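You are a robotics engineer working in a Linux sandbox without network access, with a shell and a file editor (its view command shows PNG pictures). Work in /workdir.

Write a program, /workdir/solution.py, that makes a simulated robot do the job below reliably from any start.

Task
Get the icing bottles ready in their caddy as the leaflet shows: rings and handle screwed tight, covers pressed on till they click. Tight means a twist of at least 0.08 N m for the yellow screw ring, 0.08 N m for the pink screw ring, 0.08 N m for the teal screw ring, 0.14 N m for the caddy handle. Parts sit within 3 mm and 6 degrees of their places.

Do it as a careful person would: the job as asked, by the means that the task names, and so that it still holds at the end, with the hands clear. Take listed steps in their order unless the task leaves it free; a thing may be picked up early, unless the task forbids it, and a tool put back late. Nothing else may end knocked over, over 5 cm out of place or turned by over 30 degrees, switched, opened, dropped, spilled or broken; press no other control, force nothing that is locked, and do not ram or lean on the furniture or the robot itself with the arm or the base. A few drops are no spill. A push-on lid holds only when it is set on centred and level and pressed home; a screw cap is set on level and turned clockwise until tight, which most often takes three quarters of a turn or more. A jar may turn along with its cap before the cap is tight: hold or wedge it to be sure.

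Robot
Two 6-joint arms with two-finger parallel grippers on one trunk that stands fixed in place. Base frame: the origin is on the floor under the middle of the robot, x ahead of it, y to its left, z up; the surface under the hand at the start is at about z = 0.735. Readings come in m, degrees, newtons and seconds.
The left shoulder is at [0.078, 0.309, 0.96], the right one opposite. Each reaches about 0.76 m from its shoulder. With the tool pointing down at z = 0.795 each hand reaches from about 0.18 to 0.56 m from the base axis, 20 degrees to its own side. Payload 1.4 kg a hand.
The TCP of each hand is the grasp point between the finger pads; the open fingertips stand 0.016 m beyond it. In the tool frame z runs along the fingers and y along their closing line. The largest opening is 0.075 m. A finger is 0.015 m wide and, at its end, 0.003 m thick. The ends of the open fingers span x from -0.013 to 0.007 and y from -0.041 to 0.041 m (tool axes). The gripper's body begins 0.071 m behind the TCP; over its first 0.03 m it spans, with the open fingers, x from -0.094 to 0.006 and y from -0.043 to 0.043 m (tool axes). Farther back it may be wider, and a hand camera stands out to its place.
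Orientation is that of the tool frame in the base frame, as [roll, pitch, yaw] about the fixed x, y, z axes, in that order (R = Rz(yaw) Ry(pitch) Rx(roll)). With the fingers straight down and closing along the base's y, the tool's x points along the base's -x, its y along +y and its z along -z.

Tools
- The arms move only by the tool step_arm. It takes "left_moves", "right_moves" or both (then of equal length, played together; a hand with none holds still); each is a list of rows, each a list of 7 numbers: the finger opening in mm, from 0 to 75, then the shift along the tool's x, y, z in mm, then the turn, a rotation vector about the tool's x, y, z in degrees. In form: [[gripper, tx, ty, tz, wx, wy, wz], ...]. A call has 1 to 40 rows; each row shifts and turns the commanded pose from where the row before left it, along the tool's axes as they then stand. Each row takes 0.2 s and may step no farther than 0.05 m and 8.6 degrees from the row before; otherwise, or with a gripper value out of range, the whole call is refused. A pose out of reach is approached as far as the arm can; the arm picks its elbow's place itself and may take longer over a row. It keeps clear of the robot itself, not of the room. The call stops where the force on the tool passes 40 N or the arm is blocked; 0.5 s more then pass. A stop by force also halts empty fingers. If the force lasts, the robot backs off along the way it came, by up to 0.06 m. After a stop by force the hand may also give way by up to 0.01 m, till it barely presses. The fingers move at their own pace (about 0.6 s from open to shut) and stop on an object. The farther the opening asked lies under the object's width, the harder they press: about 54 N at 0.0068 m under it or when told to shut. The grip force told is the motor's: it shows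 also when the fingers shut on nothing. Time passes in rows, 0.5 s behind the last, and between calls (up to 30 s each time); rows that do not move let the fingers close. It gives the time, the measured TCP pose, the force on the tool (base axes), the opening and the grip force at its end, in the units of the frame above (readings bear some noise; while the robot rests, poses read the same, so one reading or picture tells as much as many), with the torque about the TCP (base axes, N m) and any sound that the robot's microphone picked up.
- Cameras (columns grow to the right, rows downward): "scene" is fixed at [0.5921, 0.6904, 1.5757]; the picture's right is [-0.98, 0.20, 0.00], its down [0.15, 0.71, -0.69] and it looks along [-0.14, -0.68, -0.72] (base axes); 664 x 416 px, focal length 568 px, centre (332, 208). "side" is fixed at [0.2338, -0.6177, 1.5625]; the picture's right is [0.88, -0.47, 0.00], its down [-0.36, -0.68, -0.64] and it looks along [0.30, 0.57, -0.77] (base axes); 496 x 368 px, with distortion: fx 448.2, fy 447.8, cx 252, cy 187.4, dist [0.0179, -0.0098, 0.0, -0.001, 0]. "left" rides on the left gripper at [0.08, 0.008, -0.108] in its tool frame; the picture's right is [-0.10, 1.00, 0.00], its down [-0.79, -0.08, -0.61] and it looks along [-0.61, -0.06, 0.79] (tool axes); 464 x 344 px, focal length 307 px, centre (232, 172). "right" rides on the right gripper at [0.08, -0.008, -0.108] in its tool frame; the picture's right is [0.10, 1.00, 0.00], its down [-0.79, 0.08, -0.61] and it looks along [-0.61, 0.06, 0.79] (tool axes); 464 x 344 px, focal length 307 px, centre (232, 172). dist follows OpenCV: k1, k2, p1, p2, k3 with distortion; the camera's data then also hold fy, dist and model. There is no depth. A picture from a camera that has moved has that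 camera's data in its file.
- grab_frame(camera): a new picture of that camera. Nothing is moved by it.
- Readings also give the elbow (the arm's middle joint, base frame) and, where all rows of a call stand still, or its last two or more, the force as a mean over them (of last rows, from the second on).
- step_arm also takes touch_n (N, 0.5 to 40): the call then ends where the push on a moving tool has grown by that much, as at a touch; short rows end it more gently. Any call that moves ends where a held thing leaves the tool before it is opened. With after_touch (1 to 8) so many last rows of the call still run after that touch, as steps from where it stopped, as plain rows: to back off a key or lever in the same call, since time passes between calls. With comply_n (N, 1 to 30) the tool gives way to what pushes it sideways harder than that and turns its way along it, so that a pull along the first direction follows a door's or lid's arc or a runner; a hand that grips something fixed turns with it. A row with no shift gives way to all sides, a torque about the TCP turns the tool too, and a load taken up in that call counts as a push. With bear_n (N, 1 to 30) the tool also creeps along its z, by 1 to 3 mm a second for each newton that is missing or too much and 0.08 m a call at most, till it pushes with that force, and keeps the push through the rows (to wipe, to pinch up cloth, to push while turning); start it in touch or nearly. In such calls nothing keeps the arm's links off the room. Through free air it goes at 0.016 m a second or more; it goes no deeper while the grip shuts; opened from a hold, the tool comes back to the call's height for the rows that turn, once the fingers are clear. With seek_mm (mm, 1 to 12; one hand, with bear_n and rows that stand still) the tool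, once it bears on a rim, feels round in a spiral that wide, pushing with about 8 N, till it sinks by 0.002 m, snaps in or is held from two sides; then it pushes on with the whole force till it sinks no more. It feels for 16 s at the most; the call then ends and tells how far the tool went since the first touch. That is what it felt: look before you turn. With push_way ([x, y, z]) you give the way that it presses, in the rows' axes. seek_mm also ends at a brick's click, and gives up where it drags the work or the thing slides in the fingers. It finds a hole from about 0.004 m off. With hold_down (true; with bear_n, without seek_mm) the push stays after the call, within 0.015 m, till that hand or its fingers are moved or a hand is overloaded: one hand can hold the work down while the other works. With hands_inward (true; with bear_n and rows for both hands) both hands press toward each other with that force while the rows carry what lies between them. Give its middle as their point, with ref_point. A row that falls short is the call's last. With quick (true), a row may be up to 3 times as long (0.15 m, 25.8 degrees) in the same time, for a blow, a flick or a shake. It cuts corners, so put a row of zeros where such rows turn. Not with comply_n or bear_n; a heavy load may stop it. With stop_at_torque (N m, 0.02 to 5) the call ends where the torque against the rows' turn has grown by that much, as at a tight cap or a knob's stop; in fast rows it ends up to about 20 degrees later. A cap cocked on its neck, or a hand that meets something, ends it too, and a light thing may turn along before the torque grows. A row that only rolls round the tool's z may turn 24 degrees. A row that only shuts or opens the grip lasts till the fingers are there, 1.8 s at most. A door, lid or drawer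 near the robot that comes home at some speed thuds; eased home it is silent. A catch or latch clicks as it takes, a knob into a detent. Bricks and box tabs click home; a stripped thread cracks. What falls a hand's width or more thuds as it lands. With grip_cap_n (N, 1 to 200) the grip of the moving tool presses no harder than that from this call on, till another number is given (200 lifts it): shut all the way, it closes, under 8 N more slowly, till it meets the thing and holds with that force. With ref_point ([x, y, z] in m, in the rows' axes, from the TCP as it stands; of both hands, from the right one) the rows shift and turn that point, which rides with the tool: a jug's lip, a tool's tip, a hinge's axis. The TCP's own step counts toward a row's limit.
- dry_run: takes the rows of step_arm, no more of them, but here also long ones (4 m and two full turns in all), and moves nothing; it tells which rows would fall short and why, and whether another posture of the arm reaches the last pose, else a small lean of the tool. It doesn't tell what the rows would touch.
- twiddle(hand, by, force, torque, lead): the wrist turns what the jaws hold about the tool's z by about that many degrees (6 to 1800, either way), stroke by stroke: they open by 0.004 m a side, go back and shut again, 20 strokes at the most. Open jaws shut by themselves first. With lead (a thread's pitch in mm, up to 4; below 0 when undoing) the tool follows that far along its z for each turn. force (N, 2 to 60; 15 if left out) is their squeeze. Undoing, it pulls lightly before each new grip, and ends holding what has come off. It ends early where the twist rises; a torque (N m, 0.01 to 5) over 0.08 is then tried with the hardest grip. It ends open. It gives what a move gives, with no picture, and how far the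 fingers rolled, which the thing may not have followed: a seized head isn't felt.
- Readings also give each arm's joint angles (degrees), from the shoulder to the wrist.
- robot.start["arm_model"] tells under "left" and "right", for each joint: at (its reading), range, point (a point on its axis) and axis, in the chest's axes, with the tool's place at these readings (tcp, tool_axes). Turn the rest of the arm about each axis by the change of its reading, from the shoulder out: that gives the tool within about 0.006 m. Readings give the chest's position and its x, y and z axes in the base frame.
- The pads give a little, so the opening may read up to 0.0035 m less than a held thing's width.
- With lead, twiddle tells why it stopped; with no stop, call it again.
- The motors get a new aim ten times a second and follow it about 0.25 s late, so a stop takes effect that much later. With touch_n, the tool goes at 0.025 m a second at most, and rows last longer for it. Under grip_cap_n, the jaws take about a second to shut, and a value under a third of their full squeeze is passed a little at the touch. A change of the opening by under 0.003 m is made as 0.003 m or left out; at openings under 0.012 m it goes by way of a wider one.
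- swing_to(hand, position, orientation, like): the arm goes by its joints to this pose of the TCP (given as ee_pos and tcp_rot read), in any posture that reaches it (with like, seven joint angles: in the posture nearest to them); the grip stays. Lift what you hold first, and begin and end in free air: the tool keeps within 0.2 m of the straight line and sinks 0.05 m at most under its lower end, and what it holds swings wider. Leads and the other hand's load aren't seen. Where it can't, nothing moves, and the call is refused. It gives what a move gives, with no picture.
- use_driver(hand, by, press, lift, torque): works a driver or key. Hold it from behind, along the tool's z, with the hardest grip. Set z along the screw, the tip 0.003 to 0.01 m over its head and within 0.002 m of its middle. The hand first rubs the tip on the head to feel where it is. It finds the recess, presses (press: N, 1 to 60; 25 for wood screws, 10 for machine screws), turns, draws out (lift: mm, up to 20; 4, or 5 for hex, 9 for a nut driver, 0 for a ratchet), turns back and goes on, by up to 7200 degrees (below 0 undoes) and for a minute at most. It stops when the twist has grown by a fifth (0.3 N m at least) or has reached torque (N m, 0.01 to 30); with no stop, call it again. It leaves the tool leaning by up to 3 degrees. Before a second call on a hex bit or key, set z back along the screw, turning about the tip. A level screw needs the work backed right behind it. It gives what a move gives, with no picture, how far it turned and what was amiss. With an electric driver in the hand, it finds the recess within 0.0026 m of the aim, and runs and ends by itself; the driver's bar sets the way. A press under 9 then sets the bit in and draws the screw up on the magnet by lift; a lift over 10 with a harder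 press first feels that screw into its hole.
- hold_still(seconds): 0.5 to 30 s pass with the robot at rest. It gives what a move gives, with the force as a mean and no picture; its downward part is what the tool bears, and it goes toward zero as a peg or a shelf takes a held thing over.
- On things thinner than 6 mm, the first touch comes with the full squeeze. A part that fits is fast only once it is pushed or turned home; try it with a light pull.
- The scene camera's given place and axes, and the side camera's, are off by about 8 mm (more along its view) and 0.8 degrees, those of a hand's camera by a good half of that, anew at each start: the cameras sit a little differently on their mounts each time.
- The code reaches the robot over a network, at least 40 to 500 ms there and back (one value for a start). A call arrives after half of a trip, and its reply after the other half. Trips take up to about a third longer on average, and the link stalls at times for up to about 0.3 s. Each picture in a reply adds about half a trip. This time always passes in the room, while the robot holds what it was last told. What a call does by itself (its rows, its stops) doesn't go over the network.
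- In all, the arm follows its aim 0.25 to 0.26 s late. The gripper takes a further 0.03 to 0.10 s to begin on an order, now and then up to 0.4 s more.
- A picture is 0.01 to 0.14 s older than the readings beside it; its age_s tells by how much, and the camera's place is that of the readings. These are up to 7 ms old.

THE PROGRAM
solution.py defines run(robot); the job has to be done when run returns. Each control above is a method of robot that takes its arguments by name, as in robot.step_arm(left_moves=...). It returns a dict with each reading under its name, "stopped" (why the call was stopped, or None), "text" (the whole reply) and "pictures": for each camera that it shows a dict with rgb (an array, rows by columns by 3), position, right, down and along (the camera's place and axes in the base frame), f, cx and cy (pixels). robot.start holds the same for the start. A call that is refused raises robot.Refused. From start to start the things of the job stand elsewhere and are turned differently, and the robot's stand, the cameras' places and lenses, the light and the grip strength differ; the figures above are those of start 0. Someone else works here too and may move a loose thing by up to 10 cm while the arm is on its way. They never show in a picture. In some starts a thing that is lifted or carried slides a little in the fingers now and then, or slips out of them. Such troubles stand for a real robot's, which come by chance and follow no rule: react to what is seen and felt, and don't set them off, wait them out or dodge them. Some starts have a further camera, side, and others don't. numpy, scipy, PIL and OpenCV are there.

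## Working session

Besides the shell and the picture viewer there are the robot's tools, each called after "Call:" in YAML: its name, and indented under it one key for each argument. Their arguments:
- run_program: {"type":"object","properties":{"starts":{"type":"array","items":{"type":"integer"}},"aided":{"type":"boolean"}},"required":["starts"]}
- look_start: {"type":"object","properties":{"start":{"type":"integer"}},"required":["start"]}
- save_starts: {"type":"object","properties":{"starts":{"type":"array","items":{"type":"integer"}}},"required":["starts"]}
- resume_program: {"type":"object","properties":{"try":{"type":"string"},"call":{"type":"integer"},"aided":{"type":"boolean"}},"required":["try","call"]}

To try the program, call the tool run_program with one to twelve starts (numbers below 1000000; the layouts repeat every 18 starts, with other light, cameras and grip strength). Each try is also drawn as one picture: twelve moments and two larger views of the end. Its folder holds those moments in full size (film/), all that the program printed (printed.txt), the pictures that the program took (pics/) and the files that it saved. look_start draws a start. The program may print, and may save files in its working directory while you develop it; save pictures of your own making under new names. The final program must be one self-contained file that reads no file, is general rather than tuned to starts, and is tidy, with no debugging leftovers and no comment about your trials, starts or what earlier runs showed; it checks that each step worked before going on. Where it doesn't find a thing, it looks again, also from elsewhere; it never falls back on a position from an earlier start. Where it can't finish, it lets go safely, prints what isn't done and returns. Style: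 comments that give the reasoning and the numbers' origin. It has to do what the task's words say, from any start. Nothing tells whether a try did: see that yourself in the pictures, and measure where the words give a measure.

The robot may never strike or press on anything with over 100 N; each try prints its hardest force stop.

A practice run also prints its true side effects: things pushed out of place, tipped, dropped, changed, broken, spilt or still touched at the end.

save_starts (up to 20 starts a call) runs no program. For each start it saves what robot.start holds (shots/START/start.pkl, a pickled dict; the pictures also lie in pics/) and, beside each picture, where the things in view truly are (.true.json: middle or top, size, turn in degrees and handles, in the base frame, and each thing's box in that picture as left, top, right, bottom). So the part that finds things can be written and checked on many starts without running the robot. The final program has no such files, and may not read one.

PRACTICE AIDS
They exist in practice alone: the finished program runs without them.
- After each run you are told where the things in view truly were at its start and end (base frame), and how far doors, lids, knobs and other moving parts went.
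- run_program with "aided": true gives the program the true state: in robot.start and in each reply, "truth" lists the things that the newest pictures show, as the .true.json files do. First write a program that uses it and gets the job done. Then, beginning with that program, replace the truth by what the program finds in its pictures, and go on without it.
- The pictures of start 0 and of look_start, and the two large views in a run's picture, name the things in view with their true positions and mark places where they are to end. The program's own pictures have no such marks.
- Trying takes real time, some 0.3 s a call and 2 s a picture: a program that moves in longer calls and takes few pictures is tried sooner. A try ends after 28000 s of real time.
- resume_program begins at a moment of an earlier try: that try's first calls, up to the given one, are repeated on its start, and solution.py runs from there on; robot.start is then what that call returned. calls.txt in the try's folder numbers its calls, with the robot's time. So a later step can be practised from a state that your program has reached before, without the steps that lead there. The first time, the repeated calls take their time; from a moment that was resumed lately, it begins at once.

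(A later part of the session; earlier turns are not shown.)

```bash
cd /workdir && cat src/i_work.py
```

```text
# ---------------------------------------------------------------- looking at the work

class Lost(Trouble):
    """A part isn't where it was believed to be."""

    def __init__(self, part):
        super().__init__(f"the {part.name} is not where it was")
        self.part = part


# An outline that is in its right place is mostly borne out by 0.25 to 0.7; on the bare table by under 0.1.
BORNE_OUT, REFUTED = 0.17, 0.09


def examine(room, pictures, parts, reaches=(12, 8, 5, 3, 2)):
    """Fit parts to pictures. Returns for each how well its outline is borne out, 0 to 1; 0.2 if it is out of sight."""
    pairs = [(pic, part) for part in parts for pic in pictures]
    support = fit(pairs, room.bodies, reaches)
    say_fit(room, pairs, support)
    points = np.reshape([(s.sum(), len(s)) for s in support], (len(parts), -1, 2)).sum(1)
    return dict(zip(parts, (points[:, 0] + 2) / (points[:, 1] + 10)))


def loosen(arm):
    """Let fits slide and swivel the held part between the pads, from where it is now."""
    arm.load.parent.expect((2.5, 0.3, 2.5), (0.7, 2.5, 0.7))


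def find_in_hand(room, arm, pictures, setting=()):
    """Find how the held part sits between the pads, after fitting the hand and the parts of the setting round it.

    It may have slid by more than the edges on it are apart, so its fit is started from several poses.
    """
    part, grip, bodies = arm.load, arm.load.parent, room.bodies
    if arm.width < arm.load_width - 5 * MM:
        raise Lost(part)
    if setting:
        arm.tool.expect(1.5, 0.15)
        fit([(pic, body) for body in (arm.tool, *setting) for pic in pictures], bodies, (12, 8, 5, 3, 2))
    lever = norm(apply(part.local, part.balls[:, :3])).max() + 0.02
    across, along, swivel = np.eye(6)[[0, 2, 4]] * np.array([[MM], [MM], [MM / lever]])
    steps = [k * way for way in (across, along, swivel) for k in (-8, -4, 4, 8)] + [0 * swivel, -12 * swivel, 12 * swivel]
    for scale in (1, 2.5):
        start, tries = grip.local, []
        with held_fast(pic.frame.parent for pic in pictures):
            for step in steps:
                grip.local = start @ nudge(scale * step)
                support = np.concatenate(fit([(pic, part) for pic in pictures], bodies, (8, 5, 3, 2)))
                # Chance edges bear an outline out by about 0.12. Slips are rare, but of any size.
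                tries.append(((support - 0.12).sum() - 2 * np.log1p((grip.offset() / grip.sigma) ** 2 / 4).sum(), grip.local))
        grip.local = max(tries, key=lambda entry: entry[0])[1]
        if (np.abs(grip.offset()) > 1.5 * grip.sigma).any():
            loosen(arm)
        support = examine(room, pictures, [part, arm.tool, *setting], (3, 2))
        if support[part] > BORNE_OUT:
            break
    say('  in hand', step_of(inv(shift(*PADS)) @ grip.local) / U6, 'width %.1f' % (arm.width / MM), '%.2f' % support[part])
    return support


def clear_route(room, arm, q):
    """The legs of a way to a posture that keeps clear of the other arm, or None."""
    if np.abs(q - arm.q).max() < 2 * DEG:
        return []
    try:
        legs = room.route(arm, q)
    except Trouble:
        return None
    return legs if all(room.apart(arm, leg) for leg in legs) else None


def lookouts(room, arm, seat, points, postures, count):
    """One or two postures in which the other hand's camera sees both sides of a part, at some points on its axis.

    They keep clear of the arm in the given postures, and look across the line of sight of its camera and of each other.
    """
    other, target = arm.partner, points.mean(0)
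    other.opening = FULL_OPENING
    q, eyes = room.views(other, target, 120, np.arange(0.18, 0.56, 0.03))
    moves = 0.4 * np.abs(q - other.q).max(1) + 0.7
    seen = apply(inv(other.T @ other.camera.local), target)
    if other.width > 0.07 and (np.abs(seen[:2] * 307 - np.array([0, -45]) * seen[Z]) < 45 * seen[Z]).all():
        q, eyes, moves = np.vstack([q, other.q]), np.vstack([eyes, apply(other.T, other.camera.local[:3, 3])]), np.r_[moves, 0]
    distance, way = norm(eyes - target), unit(eyes - target)
    sides = points[:, None, None] + np.array([-1, 1])[:, None, None] * unit(np.cross(way, UP)) * seat.part.spans[0, 2]
    hiders = [part for part in room.parts[1:] if part not in [seat.part] + seat.stack] + [arm.tool]
    shown = unhidden(np.broadcast_to(eyes, sides.shape).reshape(-1, 3), sides.reshape(-1, 3), hiders, 2 * MM).reshape(-1, len(q))
    line = np.concatenate([target + way[:, None] * np.arange(0.035, 0.2, 0.012)[:, None], np.zeros((len(q), 14, 1))], 2)
    behind_arm = ramp(-gap_between(line, arm_balls(arm.chain, arm.q)), -0.015, 0.005)
    # The hand's own camera doesn't see the handle's foot, so there its direction doesn't matter.
    own = unit(apply(arm.T, arm.camera.local[:3, 3]) - target) * (seat.part.kind != "handle")
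    cost = (distance / 0.1 + 3 * (way @ own) ** 2 + 6 * (way[:, Z] - 0.4) ** 2 + 6 * (1 - shown.mean(0)) + 4 * behind_arm
            + moves + other.aversion(q))
    busy, sectors, best = bulk_of(arm, postures).reshape(-1, 4), np.round(bearing(way) / (10 * DEG)), []
    for sector in np.unique(sectors):
        rows = np.nonzero(sectors == sector)[0]
        free = (k for k in rows[np.argsort(cost[rows])][:60] if gap_between(busy, bulk_of(other, q[k])) > ARM_GAP)
        best += islice((k for k in islice(free, 3) if clear_route(room, other, q[k]) is not None), 1)
    choices = [(count * cost[k] + 12 * (count - 1), [k]) for k in best]
    if count > 1:
        choices += [(cost[i] + cost[k] + 0.6 / (math.sin(bearing(way[i]) - bearing(way[k])) ** 2 + 0.01), [i, k])
                    for i, k in combinations(best, 2)]
    if not choices:
        raise Trouble("the other hand found no place to watch from")
    for k in min(choices)[1]: say('  watch d %.2f angle %.0f az %.0f elev %.0f shown %.2f arm %.1f cost %.1f' % (distance[k], np.arccos(way[k] @ own) / DEG, bearing(way[k]) / DEG, np.arcsin(way[k, Z]) / DEG, shown[:, k].mean(), behind_arm[k], cost[k]))
    return q[min(choices)[1]]


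def look_at_seat(room, arm, seat, views):
    """Fit a part that is at or over its seat, and what bears the seat, to pictures from both hands. Returns its support."""
    other, caddy, pictures = arm.partner, room.parts[0], []
    for q in in_order(other, views):
        legs = clear_route(room, other, q)
        if legs:
            room.follow(other, legs)
        if legs is not None:
            pictures.append(other.snap())
    pictures.append(arm.snap())
    caddy.parent.expect((1, 1, 0.2), (0, 0, 0.6))
    setting = [caddy] + seat.stack
    support = find_in_hand(room, arm, pictures, setting) if arm.load else examine(room, pictures, [seat.part] + setting)
    if support[caddy] < REFUTED:
        raise Lost(caddy)
    return support[seat.part]


def borne_by(part, base):
    """Whether a part is the base or sits on it, directly or by way of others."""
    return part is base or isinstance(part, Frame) and borne_by(part.parent, base)


def find_again(room, part):
    """Look for a part near where it last was, then all over the table, in any way that it may rest."""
    last = part.middle
    riders = [other for other in room.parts if borne_by(other, part)]
    others = [other for other in room.parts if other not in riders and all(other is not arm.load for arm in room.arms)]
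    # Until it is found it may stand anywhere within the 10 cm by which things get moved.
    room.doubts = [(*last[:2], *last[:2], 0.1 + part.width / 2, top_of(riders))]
    pictures = []
    for low, high, count in ((last - 0.13, last + 0.13, 4), (last - 0.16, last + 0.16, 4), ((0.2, -0.5), (0.79, 0.51), 14)):
        pictures += look_over(room, cells_in(low, high, 0.03), count, [pic.eye for pic in pictures])
        with held_fast(pic.frame.parent for pic in pictures):
            found = candidates(pictures, part.kind, part.colour, others, range(len(RESTS[part.kind])))
        say('  find', part.name, [('%.2f' % s, p.rest, p.middle / MM) for s, p in found[:3]], tstr(room.arms[0].robot, part))
        # What the map has as a fixture isn't it, and a find far off has to be a clear one.
        found = [(score - 0.15 * ramp(norm(find.middle - last), 0.15, 0.3), find) for score, find in found
                 if part.kind == "brush" or gap_to_posts(np.r_[find.middle[:2], TABLE_Z, 0][None], room.fixtures) > 0]
        score, find = max(found, key=lambda entry: entry[0], default=(0, None))
        if score > ENOUGH[part.kind]:
            room.doubts, part.fresh, spot = [], True, find.parent.local
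            if part.kind == "caddy":
                # With bottles in it the caddy looks much the same after a third of a turn.
                angle = bearing((inv(part.parent.local) @ spot)[:3, X])
                spot = spot @ turn(Z, wrap(angle, 120 * DEG) - angle)
            return part.lay(spot, find.rest)
    raise Trouble(f"the {part.name} was not found again")


# ---------------------------------------------------------------- taking and leaving parts

# The grip (N) for carrying and for setting in. Small round parts creep out of a hard grip, so it is kept light until they
# have to be steered against something. The handle is carried by its end, which takes the hardest.
SQUEEZE = {"bottle": (30, 30), "nozzle": (12, 20), "ring": (12, 25), "cover": (12, 25), "handle": (50, 50), "brush": (12, 25)}


def above(arm, T, distance):
    return raised(arm.chain, arm.chain.ik(T), T[Z, 3] + distance)


def rise(arm, distance):
    path = raised(arm.chain, arm.q, arm.T[Z, 3] + distance)
    return len(path) > 1 and arm.drive(paced(arm.chain, path, 0.5))


def top_of(parts):
    return max(post[5] for part in parts for post in part.posts)


def reach_for(room, arm, part, tool, width, stack=()):
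    """Bring the open fingers round a part from above, correcting the aim by pictures. Returns the aim in the part's frame."""
    hold = inv(part.T) @ tool
    arm.opening = min(width + 2 * FINGER_GAP, FULL_OPENING)
    clear = top_of([part, *stack]) - TABLE_Z - height(carried(tool, finger_balls(arm.opening)))
    path = above(arm, tool, clear + 0.018)
    room.make_way(arm, path)
    room.travel(arm, path[-1])
    part.shade()
    # The aim is put right while the fingertips are still over the part, and once more when they are beside it.
    for look, level in enumerate((max(clear + 3 * MM, 8 * MM), 8 * MM, None)):
        if part.rest is not None:
            part.parent.expect((2, 2, 0.3), part.parent.sigma[3:] / DEG)
        support = examine(room, [arm.snap()], [part, *stack], (6, 4, 2) if look else (12, 8, 5, 3, 2))[part]
        # What was found only just now, or sits in the caddy, gets the benefit of the doubt.
        if support < (REFUTED if look or part.rest is None or part.fresh else BORNE_OUT):
            raise Lost(part)
        if level and not arm.go(shift(0, 0, level) @ part.T @ hold, 0.4, learn=True) and arm.stopped:
            raise Trouble(f"the hand was stopped on its way to the {part.name}: {arm.reply['stopped']}")
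    part.fresh = False
    arm.line_up(part.T @ hold, PADS, 1.2 * MM)
    arm.drop(shift(0, 0, -MM) @ part.T @ hold, PADS)
    miss = apply(part.T @ hold, PADS) - apply(arm.T, PADS)
    say('  at', miss / MM, arm.force)
    if norm(miss[:2]) > 5 * MM or abs(miss[Z]) > 4.5 * MM:
        raise Trouble(f"the fingers did not get round the {part.name}")
    return hold


def grip(arm, width, squeeze):
    """Shut the fingers, and tell whether they met something of this width. The pads give by up to 3.5 mm."""
    arm.set_fingers(0, grip_cap_n=squeeze)
    if squeeze > 24 or abs(arm.width - width + MM) > 2 * MM: say('  grip width %.1f of %.1f force %.1f' % (arm.width / MM, width / MM, arm.reply[arm.hand + '_grip_force']))
    return abs(arm.width - width + MM) < 3.5 * MM


def pick_up(room, seat, plan):
    arm, part = plan.arm, seat.part
    say('pick', part.name, arm.hand, 'lean %.0f cost %.1f rest %s' % (np.arccos(-plan.tool[Z, Z]) / DEG, plan.cost, plan.rest))
    hold = reach_for(room, arm, part, plan.tool, plan.width, seat.stack if part.rest is None else [])
    if not grip(arm, plan.width, SQUEEZE[part.kind][0]):
        raise Lost(part)
    # The pads centre the part and square it up; it keeps only its offset in their plane.
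    pads = shift(*PADS)
    offset = step_of(inv(arm.T @ pads) @ part.T @ hold @ pads) * (1, 0, 1, 0, 1, 0)
    part.attach(Frame(pads @ nudge(offset), arm.tool), inv(pads) @ plan.in_hand)
    arm.load, arm.load_width = part, arm.width
    loosen(arm)
    rise(arm, 0.05)
    find_in_hand(room, arm, [arm.snap()])


def open_fingers(arm):
    arm.set_fingers(min(FULL_OPENING, arm.width + 2 * FINGER_GAP))


def withdraw(arm, parts):
    rise(arm, top_of(parts) - arm.T[Z, 3] + 0.035)


def put_down(room, arm, plan):
    part = arm.load
    room.travel(arm, above(arm, plan.tool, 0.018)[-1])
    find_in_hand(room, arm, [arm.snap()])
    goal = plan.then @ inv(arm.in_hand)
    arm.go([shift(0, 0, 6 * MM) @ goal, shift(0, 0, -3 * MM) @ goal], 0.15)
    say('  put down', step_of(part.T @ inv(plan.then))[3:] / DEG, (part.T - plan.then)[:3, 3] / MM, arm.force)
    lies = RESTS[part.kind][plan.rest][0][X, Z] > 0.5
    part.lay(shift(*part.T[:2, 3], TABLE_Z) @ turn(Z, bearing(part.T[:3, Z if lies else X])), plan.rest)
    arm.load = None
    open_fingers(arm)
    withdraw(arm, [part])
    if examine(room, [arm.snap()], [part])[part] < REFUTED:
        raise Lost(part)


def fetch(room, seat):
    """Take a part, by way of the table if need be, until it is held in a way that suits its seat."""
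    for _ in range(10):
        plan = Plan(room, seat.part, seat)
        if not plan.arm.load:
            pick_up(room, seat, plan)
        elif plan.rest is None:
            return plan
        else:
            put_down(room, plan.arm, plan)
    raise Trouble(f"the {seat.part.name} could not be turned into a fitting grip")


# ---------------------------------------------------------------- setting a part into its seat

# The fits leave under 1 mm of play and have no chamfer, and the arm lands up to 3 mm off. So these parts go in tilted (deg),
# with the low edge of the foot (mm from the axis) set back (mm) from the wall that it will be slid against.
LEAD_IN = {"bottle": (9, 26.5, 4.5), "brush": (12, 5.5, 2.5), "nozzle": (10, 8.3, -2.2)}
# Where to aim (mm, ahead and to the left of the hand) on each try, in case the pictures are off in the same way each time.
AIMS = [(0, 0), (0, 0), (-1.5, 0), (1.5, 0), (0, 1.5), (0, -1.5)]


def lead_in(room, arm, seat, heading):
    """The tilted pose relative to the upright one, and the slide toward the wall, in the direction that suits the arm."""
    if seat.part.kind not in LEAD_IN:
        return np.eye(4), np.eye(4)
    tilt, edge, back = LEAD_IN[seat.part.kind]
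    # A bottle leads with a corner. Round parts tilt about the closing line, round which they are also least surely known.
    ways = turn(Z, np.arange(45, 360, 90) * DEG if seat.part.kind == "bottle" else heading + np.array([math.pi, 0]))
    leads = ways @ shift((edge - back) * MM) @ turn(Y, tilt * DEG) @ shift(-edge * MM) @ inv(ways)
    tools = seat.T @ shift(0, 0, seat.rim) @ leads @ inv(arm.in_hand)
    costs = pose_costs(arm, tools, np.full(len(ways), arm.width), room.posts([seat.part] + seat.stack), 0.015)
    slides = ways @ shift(back * MM) @ inv(ways)
    # On meeting something a leaning hand gives way forward, which helps a slide that goes forward too.
    best = (costs - 300 * (inv(turn(Z, heading)) @ slides)[:, X, 3] * (seat.part.kind != "bottle")).argmin()
    say('  lead', best, costs)
    return leads[best], slides[best]


def hover(room, arm, seat, entry, views):
    """Set the held part just above the entry pose, as seen from several sides."""
    for last in (False, False, False, True):
        look_at_seat(room, arm, seat, views)
        off = step_of(inv(entry.T) @ arm.load.T)
        say('  over', off / U6)
        if last or norm(off[:2]) < 3 * MM and 3 * MM < off[Z] < 12 * MM and norm(off[3:]) < 1.5 * DEG:
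            return
        arm.go(shift(0, 0, 7 * MM) @ entry.T @ inv(arm.in_hand), 0.3, learn=True)


def enter(room, arm, seat, aim, lead, slide, views):
    """Lower the part from where it hovers. Returns whether it got past the rim and down."""
    part, from_part = arm.load, inv(arm.in_hand)

    def tool(level, pose=np.eye(4)):
        return seat.T @ aim @ shift(0, 0, level) @ pose @ from_part

    if seat.depth > seat.rim:
        # The nozzle's cone leads the way.
        arm.go(tool(seat.rim + 6 * MM), 0.15, learn=True)
    elif part.kind != "bottle":
        foot = arm.in_hand[:3, 3]
        ok = arm.line_up(tool(seat.rim - MM, lead), foot, 0.5 * MM)
        arm.drop(tool(seat.rim - 3 * MM, lead), foot)
        say('  dropped', ok, step_of(inv(seat.T @ shift(0, 0, seat.rim) @ lead) @ part.T) / U6, arm.force, tstr(arm.robot, part, True))
    if part.kind in LEAD_IN:
        if part.kind == "bottle":
            arm.go([tool(seat.rim + 2 * MM, lead), tool(seat.rim - 4 * MM, lead)], 0.1)
        arm.go([tool(seat.rim - 5 * MM, slide @ slide @ lead), tool(max(seat.rim - 11 * MM, -MM), slide)], 0.15)
        say('  slid', step_of(inv(seat.T) @ part.T) / U6, arm.force, tstr(arm.robot, part, True))
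        if (part.T - seat.T)[Z, 3] > seat.rim - 1.5 * MM:
            return False
    arm.go(tool(-2 * MM), 0.1)
    arm.press(3)
    say('  entered', step_of(inv(seat.T) @ part.T) / U6, arm.force, tstr(arm.robot, part, True))
    loosen(arm)
    look_at_seat(room, arm, seat, views)
    off = step_of(inv(seat.T) @ part.T)
    say('  seen', off / U6)
    return off[Z] < {"ring": 6 * MM, "cover": 6 * MM}.get(part.kind, seat.rim * 0.55) and norm(off[:2]) < 4 * MM


def insert(room, seat, plan):
    """Carry the held part to its seat and set it in. The fingers stay shut."""
    arm, part = plan.arm, seat.part
    seat.local = seat.local @ turn(Z, bearing((inv(seat.T) @ plan.then)[:3, X]))
    heading = bearing((inv(seat.T) @ plan.tool)[:3, Y]) - math.pi / 2
    lead, slide = lead_in(room, arm, seat, heading)
    entry = Frame(shift(0, 0, seat.depth) @ lead, seat)
    path = np.vstack([above(arm, plan.tool, seat.depth + 0.06)[::2], above(arm, entry.T @ inv(arm.in_hand), 0.018)])
    room.make_way(arm, path)
    room.travel(arm, path[-1])
    arm.set_fingers(0, grip_cap_n=SQUEEZE[part.kind][1])
    # What has to show is the part's foot and what it goes on. Where its own camera sees little of that, it takes two views.
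    points = np.vstack([apply(seat.T, UP * seat.depth), apply(part.T, UP * np.array([[2], [8], [16]]) * MM)])
    views = lookouts(room, arm, seat, points, path, 2 if part.kind in ("nozzle", "handle") else 1)
    for ahead, left in np.multiply(AIMS, MM):
        hover(room, arm, seat, entry, views)
        if enter(room, arm, seat, turn(Z, heading) @ shift(ahead, left) @ turn(Z, -heading), lead, slide, views):
            part.attach(seat, np.eye(4), 0.6, (0.7, 0.7, 1.5 * (part.kind == "bottle")))
            arm.load, seat.turned, seat.fast = None, 0.0, not seat.thread and part.kind != "cover"
            return
        say('  NO ENTRY')
        rise(arm, (entry.T - part.T)[Z, 3] + 0.008)
        loosen(arm)
        if has_slid(arm):
            break
    raise Trouble(f"the {part.name} did not go in")


# ---------------------------------------------------------------- screwing and pressing

# With this squeeze (N) the pads slip at about 0.3 N m: over twice what is asked, and under the 0.4 N m that turns the caddy.
TWIST_SQUEEZE = {"ring": 15, "handle": 22}
# A running thread reads as under 0.1 N m, one at its end as 0.2 to 0.35.
TIGHT = 0.16
# A cover clicks at 20 to 25 N.
PRESSES = (22, 26, 30, 34)


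def regrip(room, seat):
    """Put open fingers round a part in its seat, where the hand can turn it farthest with ease. Returns arm, hold and angle."""
    part = seat.part
    along, width, pad = GRIPS[part.kind][0]
    headings, options = np.arange(180, -180, -5) * DEG, []
    posts, grip_point = room.posts([part] + seat.stack), apply(part.T, UP * along * MM)
    for arm in room.arms:
        for lean in np.arange(0, 61, 5) * DEG:
            tools = shift(*grip_point) @ leaning(headings, lean) @ shift(*np.multiply(pad, -MM))
            cost = pose_costs(arm, tools, np.full(len(tools), width * MM), posts, 0.02)
            for steps in (6, 10, 14, 18, 24, 30) if seat.thread else (1,):
                worst = np.lib.stride_tricks.sliding_window_view(cost, steps + 1).max(1)
                options.append((worst.min() + 30 / steps, arm, tools[worst.argmin()], steps * 5 * DEG))
    cost, arm, tool, angle = min(options, key=lambda option: option[0])
    say('  regrip', arm.hand, 'lean %.0f angle %.0f cost %.1f' % (np.arccos(-tool[Z, Z]) / DEG, angle / DEG, cost))
    if np.isinf(cost):
        raise Trouble(f"no way was found to grip the {part.name} in its place")
    room.make_way(arm, arm.chain.ik(about(part, np.linspace(0, angle, 8)) @ tool))
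    return arm, reach_for(room, arm, part, tool, width * MM, seat.stack), angle


def stroke(arm, seat, angle):
    """Turn the gripped part by an angle, or until it is tight. Near the thread's end it goes in short bits.

    Pads that slip on for over 60 degrees creep off the part, so two bits in a row against the stop are all it gets.
    """
    part, start, done, hard = seat.part, arm.T, 0.0, False
    while done < angle - DEG and not seat.fast:
        bit = min(angle - done, 20 * DEG if hard else max(20 * DEG, seat.thread - 40 * DEG - seat.turned))
        turns = about(part, np.linspace(done, done + bit, 2 + int(bit / (5 * DEG)))[1:])
        goals = shift(0, 0, (arm.T - start)[Z, 3]) @ turns @ start
        if not arm.go(goals, 0.8, bear=2):
            raise Trouble(f"turning the {part.name} was stopped: {arm.reply['stopped']}")
        done, seat.turned = done + bit, seat.turned + bit
        part.local = part.prior = shift(*part.local[:2, 3], -seat.travel * min(1, seat.turned / seat.thread))
        # The twist shows in the wrist's torque, and in how far the soft wrist trails: 0.15 N m a degree.
        trail = step_of(arm.T @ inv(goals[-1]))[5]
        twist = (arm.reply[arm.hand + "_wrist_torque"][Z] + 0.15 * trail / DEG) / 2
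        say('   turn %.0f trail %.1f M %.2f twist %.2f' % (seat.turned / DEG, trail / DEG, arm.reply[arm.hand + "_wrist_torque"][Z], twist), (goals[-1] - arm.T)[:3, 3] / MM, tstr(arm.robot, part, True), tstr(arm.robot, seat.parent, True)[-17:], arm.reply.get('heard') or '')
        seat.fast, hard = hard and twist > TIGHT, twist > TIGHT
    arm.drive([arm.q])
    return done


def screw(room, seat):
    part = seat.part
    arm, hold, angle = regrip(room, seat)
    give_up = max(seat.turned, seat.thread) + 400 * DEG
    while not seat.fast:
        if seat.turned > give_up or not grip(arm, GRIPS[part.kind][0][1] * MM, TWIST_SQUEEZE[part.kind]):
            raise Trouble(f"the {part.name} did not come tight")
        done = stroke(arm, seat, angle)
        open_fingers(arm)
        if not seat.fast:
            arm.go(about(part, np.linspace(done, 0, 16)[1:]) @ part.T @ hold, 1.0, learn=True)
    return arm


def press_home(arm, seat):
    """Press the gripped cover down, harder each time, until it clicks. That is done by friction, so with the hardest grip."""
    if not grip(arm, GRIPS["cover"][0][1] * MM, 50):
        return
    start = arm.T
    for force in PRESSES:
        arm.press(force)
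        say('   press', force, (arm.T - start)[:3, 3] / MM, step_of(arm.T @ inv(start))[3:] / DEG, tstr(arm.robot, seat.part, True), arm.reply.get('heard'), arm.reply['stopped'])
        seat.fast = any(word in str(arm.reply.get("heard")) for word in ("snap", "click"))
        if seat.fast or arm.stopped:
            break
        arm.go(shift(0, 0, (arm.T - start)[Z, 3]) @ start, 0.1)
```

```bash
cd /workdir && cat src/j_job.py src/go.py src/spy.py k4.py k5.py r5.py r6.py r3.py
```

```text
# ---------------------------------------------------------------- the job

def inspect(room, seat, arm=None):
    """Check from two sides, in doubt from more, that a part sits in its seat. One that doesn't is noted as loose."""
    part = seat.part
    arm = arm or min(room.arms, key=lambda arm: norm(arm.T[:3, 3] - part.middle))
    meant, play = shift(*part.local[:2, 3], -seat.travel) if seat.thread and seat.fast else part.local, part.sigma
    points = apply(part.T, UP * part.length * np.array([[0.5], [0.7], [0.9]]))
    # Rings and covers hide much of what tells them from the things beneath, and one that came fast is surely there.
    least = BORNE_OUT if part.kind in ("bottle", "nozzle", "brush") else 0 if seat.fast else REFUTED
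    for count in (1, 2):
        views = lookouts(room, arm, seat, points, arm.q[None], count)
        part.local = meant
        part.expect(3, (4, 4, 4 * (part.kind == "bottle")))
        try:
            support, seen = look_at_seat(room, arm, seat, views), part.T
        finally:
            off = step_of(inv(meant) @ part.local)
            part.local, part.prior, part.sigma = meant, meant, play
        say('  final', off / U6, '%.2f' % support, tstr(arm.robot, part, True))
        if support >= least and off[Z] < 4 * MM and norm(off[:2]) < 4 * MM and norm(off[3:]) < 9 * DEG:
            return
        arm.partner.bad_goals.append(views[0])
    if support < least or not seat.thread and part.kind != "cover":
        part.attach(Frame(seen), np.eye(4), 1, (2, 2, 0))
        raise Lost(part) if support < least else Trouble(f"the {part.name} sits askew")
    if seat.thread and seat.turned < seat.thread - 200 * DEG and seat.fast:
        seat.fast = False
        raise Trouble(f"the {part.name} stopped short of its thread's end")


def mount(room, seat):
    """Put one part into its seat and make it fast, going on from however far that has got."""
    part, arm = seat.part, None
    if not seat.filled:
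        plan = fetch(room, seat)
        arm = plan.arm
        insert(room, seat, plan)
        if seat.thread:
            room.make_way(arm, arm.joints_for(about(part, np.linspace(0, FIRST_STROKE, 4)) @ arm.T))
            stroke(arm, seat, FIRST_STROKE)
        elif not seat.fast:
            press_home(arm, seat)
        open_fingers(arm)
        withdraw(arm, [part] + seat.stack)
    if not seat.fast:
        if seat.thread:
            arm = screw(room, seat)
        else:
            arm = regrip(room, seat)[0]
            press_home(arm, seat)
            open_fingers(arm)
        withdraw(arm, [part] + seat.stack)
    if not seat.fast:
        raise Trouble(f"the {part.name} did not click")
    inspect(room, seat, arm)


def recover(room, trouble):
    """After a trouble: see what the hands really hold, and find what has gone missing."""
    lost = [trouble.part] if isinstance(trouble, Lost) else []
    for arm in room.arms:
        if arm.goal is not None:
            arm.bad_goals.append(arm.goal)
        arm.goal = None
        if arm.load:
            arm.set_fingers(0)
            if arm.width < arm.load_width - 5 * MM:
                part, arm.load = arm.load, None
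                lost = [part.lay(shift(*part.middle[:2], TABLE_Z), 0)] + [other for other in lost if other is not part]
        if not arm.load and arm.opening == 0 and arm.width > 3 * MM:
            open_fingers(arm)
    for part in lost:
        if isinstance(part.parent, Seat):
            inspect(room, part.parent)
        else:
            find_again(room, part)


def persist(room, seat):
    """Mount a part, trying anew after each trouble."""
    trouble = None
    for arm in room.arms:
        arm.goal, arm.bad_goals = None, []
    for _ in range(10):
        try:
            if trouble:
                recover(room, trouble)
            return mount(room, seat)
        except Trouble as new_trouble:
            trouble = new_trouble
            say('TROUBLE', trouble, [a.reply['stopped'] for a in room.arms], tstr(room.arms[0].robot, seat.part, True))
    raise trouble


def stand_down(room):
    """Set down what is still held, and take both hands clear of the work."""
    for arm in room.arms:
        try:
            if arm.load:
                put_down(room, arm, PlanAside(room, arm))
            elif arm.opening == 0 and arm.width > 3 * MM:
                open_fingers(arm)
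            room.travel(arm, room.home(arm))
        except Trouble as trouble:
            print(trouble)


def run(robot):
    room, seats = Room(robot), None
    try:
        missing = survey(room)
        if missing:
            raise Trouble("not found: " + ", ".join(missing))
        seats = seats_in_order(room.parts)
        while seats:
            say_step(room, seats)
            persist(room, seats[0])
            seats.pop(0)
        print("Done: every part is in its place, screwed tight or clicked on.")
    except Trouble as trouble:
        print(f"Not done: {', '.join(seat.part.name for seat in seats) if seats else 'anything'}; {trouble}.")
    stand_down(room)
def say_step(room,seats):
    robot=room.arms[0].robot; i=14-len(seats); room.seats=seats
    if i==0: say('survey errors',*[tstr_all(robot,p) for p in room.parts])
    dump(room,'ck%02d_%d.pkl'%(i,robot.n)); say('== step',i,seats[0].part.name,'t %.0f'%robot.last['time_s'],'call',robot.n)
def tstr_all(robot,part):
    T=[t for t in robot.seen.values() if tname(t)==part.name]
    return '%.0f'%(min(norm((part.middle-t['centre'])[:2]) for t in T)/MM) if T else '-'
_run=run
def run(robot):
    try: _run(Spy(robot))
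    except Exception as e: say(_tb.format_exc()); print(repr(e))
import pickle as _pk, traceback as _tb, time as _time, os as _os, sys as _sys, types as _ty
class Spy:
    """development only: logs every call"""
    def __init__(s,robot):
        s._r=robot; s.start=robot.start; s.Refused=robot.Refused; s._f=open('log.pkl','wb'); s.n=0; s.seen={}; s.last=robot.start; s.truth=robot.start.get('truth'); s._put('start',{},robot.start)
    def _put(s,name,k,r):
        r=dict(r); r['cpu']=_time.process_time(); r['n']=s.n
        if 'time_s' in r: s.last=r
        if r.get('truth') and name=='grab_frame': s.truth=r['truth']
        for t in r.get('truth') or []:
            if s.n<140: s.seen[t['name'],tuple(t['centre'])]=t
        if 'pictures' in r: r['pictures']={c:{a:b for a,b in d.items() if a!='rgb'} for c,d in r['pictures'].items()}
        _pk.dump((name,k,r),s._f); s._f.flush()
    def note(s,tag,data=None): _pk.dump(('note',tag,data),s._f)
    def __getattr__(s,name):
        f=getattr(s._r,name)
        def call(**k):
            try: r=f(**k)
            except s.Refused as e:
                _pk.dump(('refused',name,(k,str(e))),s._f); raise
            s.n+=1; s._put(name,k,r); return r
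        return call
class _P(_pk.Pickler):
    def persistent_id(s,o):
        if isinstance(o,type) and globals().get(o.__name__) is o: return o.__name__
        if type(o).__name__ in('Spy','Fake','Replay'): return 'robot'
    def reducer_override(s,o):
        if type(o).__name__=='Picture': return (_blank,(type(o),),dict(o.__dict__,maps={}))
        if globals().get(type(o).__name__) is type(o): return (_blank,(type(o),),o.__dict__)
        return NotImplemented
import copyreg as _cr
def _blank(c): return object.__new__(c)
class _P(_P):
    def persistent_id(s,o): return '_blank' if o is _blank else super().persistent_id(o)
def dump(o,f): _P(open(f,'wb')).dump(o)
def undump(f,robot=None):
    class U(_pk.Unpickler):
        def persistent_load(s,p): return robot if p=='robot' else globals()[p]
    return U(open(f,'rb')).load()
_log=[None]
def say(*a):
    if _log[0] is None: _log[0]=open('say.txt','w')
    print(*a,file=_log[0],flush=True)
U6=np.repeat([MM,DEG],3); np.set_printoptions(precision=1,suppress=True,linewidth=200,floatmode='fixed')
_NAMES={'bottle caddy':'caddy','piping nozzle':'nozzle','nozzle cover':'cover','caddy handle':'handle','nozzle brush':'brush'}
def tname(t): return _NAMES.get(t['name'],t['name'].replace(' icing','').replace(' screw',''))
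def true_of(robot,part,fresh=False):
    T=[t for t in (robot.last.get('truth') if fresh else robot.truth) or [] if tname(t)==part.name]
    return min(T,key=lambda t:norm(part.middle-t['centre'])) if T else None
def tstr(robot,part,fresh=False):
    t=true_of(robot,part,fresh)
    return '-' if t is None else '%s y%d t%d foot %.0f'%((part.middle-t['centre'])/MM,t['yaw'],t['tilt'],(t['foot_top_z'][0]-TABLE_Z)/MM)
_nfit=[0]
def say_fit(room,pairs,support):
    robot=room.arms[0].robot; pics=list(dict.fromkeys(p for p,_ in pairs)); parts=list(dict.fromkeys(b for _,b in pairs))
    say('   fit@%d'%robot.n,' '.join('%s %s'%(b.kind[:3],'/'.join('%.2f(%d)'%(s.mean() if len(s) else 0,len(s)) for (p,c),s in zip(pairs,support) if c is b)) for b in parts if hasattr(b,'kind')),'fix',*[p.frame.parent.local[:3,3]/MM for p in pics],'| err',tstr(robot,parts[0]))
    _os.makedirs('fits',exist_ok=True)
    for k,pic in enumerate(pics):
        im=cv2.resize(pic.rgb,None,fx=2,fy=2,interpolation=cv2.INTER_CUBIC)
        for b in parts:
            P=outline(pic,b,room.bodies,3)[0]
            for p in pic.project(apply(b.T,P))[0]: cv2.circle(im,(int((p[0]*2+.5)*16),int((p[1]*2+.5)*16)),12,(255,0,0),-1,cv2.LINE_AA,4)
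        cv2.imwrite('fits/%04d_%d.jpg'%(robot.n,k),im[::-1,::-1,::-1])
from r3 import *
import resource
room=room_of(13); seats=seats_in_order(room.parts)
for s in seats[:9]: s.part.attach(s,np.eye(4))
rss=lambda:resource.getrusage(0).ru_maxrss/1024
print(rss())
for i in (9,12):
    t=time.time(); P=Plan(room,seats[i].part,seats[i]); print(rss(),time.time()-t,P.cost)
from r3 import *
for s in (1,10):
    room=undump(glob.glob(f'runs/018_start{s}/ck12_*')[0],None); seat=room.seats[0]; p=seat.part
    P=Plan(room,p,seat); a=P.arm
    a.q=raised(a.chain,a.chain.ik(P.tool),P.tool[2,3]+0.05)[-1]; a.tool=Frame(np.eye(4),Posture(a.chain,a.q)); a.load=p; a.width=P.width; a.opening=0
    p.attach(Frame(shift(*PADS),a.tool),inv(shift(*PADS))@P.in_hand)
    P=Plan(room,p,seat); print(s,a.hand,P.rest,P.cost)
    goal=above(a,P.tool,seat.depth+0.018)[-1]; print(a.q/DEG,goal/DEG, a.T[:3,3].round(2).tolist(),P.tool[:3,3].round(2).tolist())
    for level in min(a.T[Z,3],a.chain.fk(goal)[Z,3])+np.arange(0,0.4,0.04):
        up,down=raised(a.chain,a.q,level),raised(a.chain,goal,level); ac=between(up[-1],down[-1]); b=bulk_of(a,ac)
        c=room.clearance(a,ac); k=c.argmin(); posts=room.posts(); g=[gap_to_posts(b[k],[q]) for q in posts]; j=int(np.argmin(g))
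        ball=np.argmin(gap_to_posts(b[k][:,None],[posts[j]]))
        print('%.2f up %.2f down %.2f c %.0f at %d/%d post %d %s ball %d/%d'%(level,a.chain.fk(up[-1])[2,3],a.chain.fk(down[-1])[2,3],c.min()/MM,k,len(c),j,np.round(posts[j],2).tolist(),ball,b.shape[1]))
from r3 import *
os.chdir('/workdir/tmp'); f=Fake(G,0); f.truth=None; f.r['time_s']=0; f.seen={}
room=room_of(sys.argv[1],f) if len(sys.argv)<4 else undump(glob.glob('/workdir/runs/%s/ck%02d_*'%(sys.argv[2],int(sys.argv[3])))[0],f); f.adopt(room)
def examine(room,pictures,parts,reaches=None):
    pairs=[(p,b) for b in parts for p in pictures]; fit(pairs,room.parts,()); return {p:1 for p in parts}
G['examine']=examine; _fit=G['fit']; G['fit']=lambda pairs,others=(),reaches=():_fit(pairs,others,())
def grip(arm,width,sq): arm.set_fingers(width); return True
G['grip']=grip; f.r.update({h+'_grip_force':0 for h in('left','right')}); G['dump']=lambda *a:0; f.r['heard']='snap'
_sf=Arm.set_fingers
def set_fingers(arm,opening,**k): _sf(arm,arm.width if arm.load and opening==0 else opening,**k)
Arm.set_fingers=set_fingers
_stroke=G['stroke']
def stroke(arm,seat,angle):
    f.r[arm.hand+'_wrist_torque']=[0,0,0.5*(seat.turned>seat.thread)]; return _stroke(arm,seat,angle)
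G['stroke']=stroke; G['Room']=lambda r:room; G['survey']=lambda r:[]; G['_log'][0]=open('/workdir/tmp/say%s.txt'%sys.argv[1],'w')
t=time.time(); G['_run'](f); print(f.t,f.n,time.time()-t)
import sys
src=open('/workdir/r5.py').read().rsplit('t=time.time()',1)[0]; exec(src)
_cr=G['clear_route']
def cr(room,arm,q):
    r=_cr(room,arm,q)
    if r is None and sys._getframe(1).f_code.co_name=='look_at_seat':
        try:
            legs=room.route(arm,q); print('from',arm.q/DEG,arm.T[:3,3].round(2).tolist(),'to',q/DEG,arm.chain.fk(q)[:3,3].round(2).tolist())
            for l in legs: print('   ',(gap_between(bulk_of(arm,l),bulk_of(arm.partner))[np.linspace(0,len(l)-1,8).astype(int)]/MM).round(),arm.chain.fk(l[-1])[2,3].round(2))
        except Trouble as e: print(e)
    return r
G['clear_route']=cr
mount(room,room.seats[0]) if room.seats[0].part.kind!='handle' else insert(room,room.seats[0],fetch(room,room.seats[0]))
from r2 import *
import time
def room_of(s,robot=None):
    fs=sorted(glob.glob(f'/workdir/runs/*_start{s}/ck00_*'))
    if fs: room=undump(fs[-1],robot)
    else:
        room,pics=undump(f'/workdir/runs/011_start{s}/survey.pkl',robot); room.doubts=[]; map_table(room,pics); room.margin=0.025
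    room.parts=[Part(p.kind,p.colour).lay(p.parent.local,p.rest) for p in room.parts]
    for a,b in zip(room.arms,room.arms[::-1]): a.partner=b; a.goal=None; a.bad_goals=[]; a.sure=True
    return room
def virtual(room):
    out=[]
    for seat in seats_in_order(room.parts):
        p=seat.part; s=p.kind[:2]+':'; t=time.time()
        try:
            for k in range(4):
                P=Plan(room,p,seat); a=P.arm; lean=lambda T:np.arccos(-T[2,2])/DEG
                if k==0: s+='%.1f '%P.cost
                s+='%s%.0f'%(a.hand[0],lean(P.tool))+('w%.0f'%(P.width/MM) if p.kind in('handle',) or P.width>0.03 and p.kind=='cover' else ''); a.load=p; a.width=P.width; p.attach(Frame(shift(*PADS),Frame(P.tool)),inv(P.tool@shift(*PADS))@p.T)
                P=Plan(room,p,seat); a.load=None; s+='>%.0f'%lean(P.tool)
                if P.rest is None: break
                s+='s%d '%P.rest; p.lay(P.then@inv(RESTS[p.kind][P.rest][0]),P.rest)
        except Trouble as e: s+='FAIL'
        for a in room.arms: a.load=None
        p.attach(seat,np.eye(4)); out.append(s+(' (%.0fs)'%(time.time()-t) if time.time()-t>15 else ''))
    return out
if __name__=='__main__':
  for s in sys.argv[1:]:
    print(s,' | '.join(virtual(room_of(s))[3:]),flush=True)
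```

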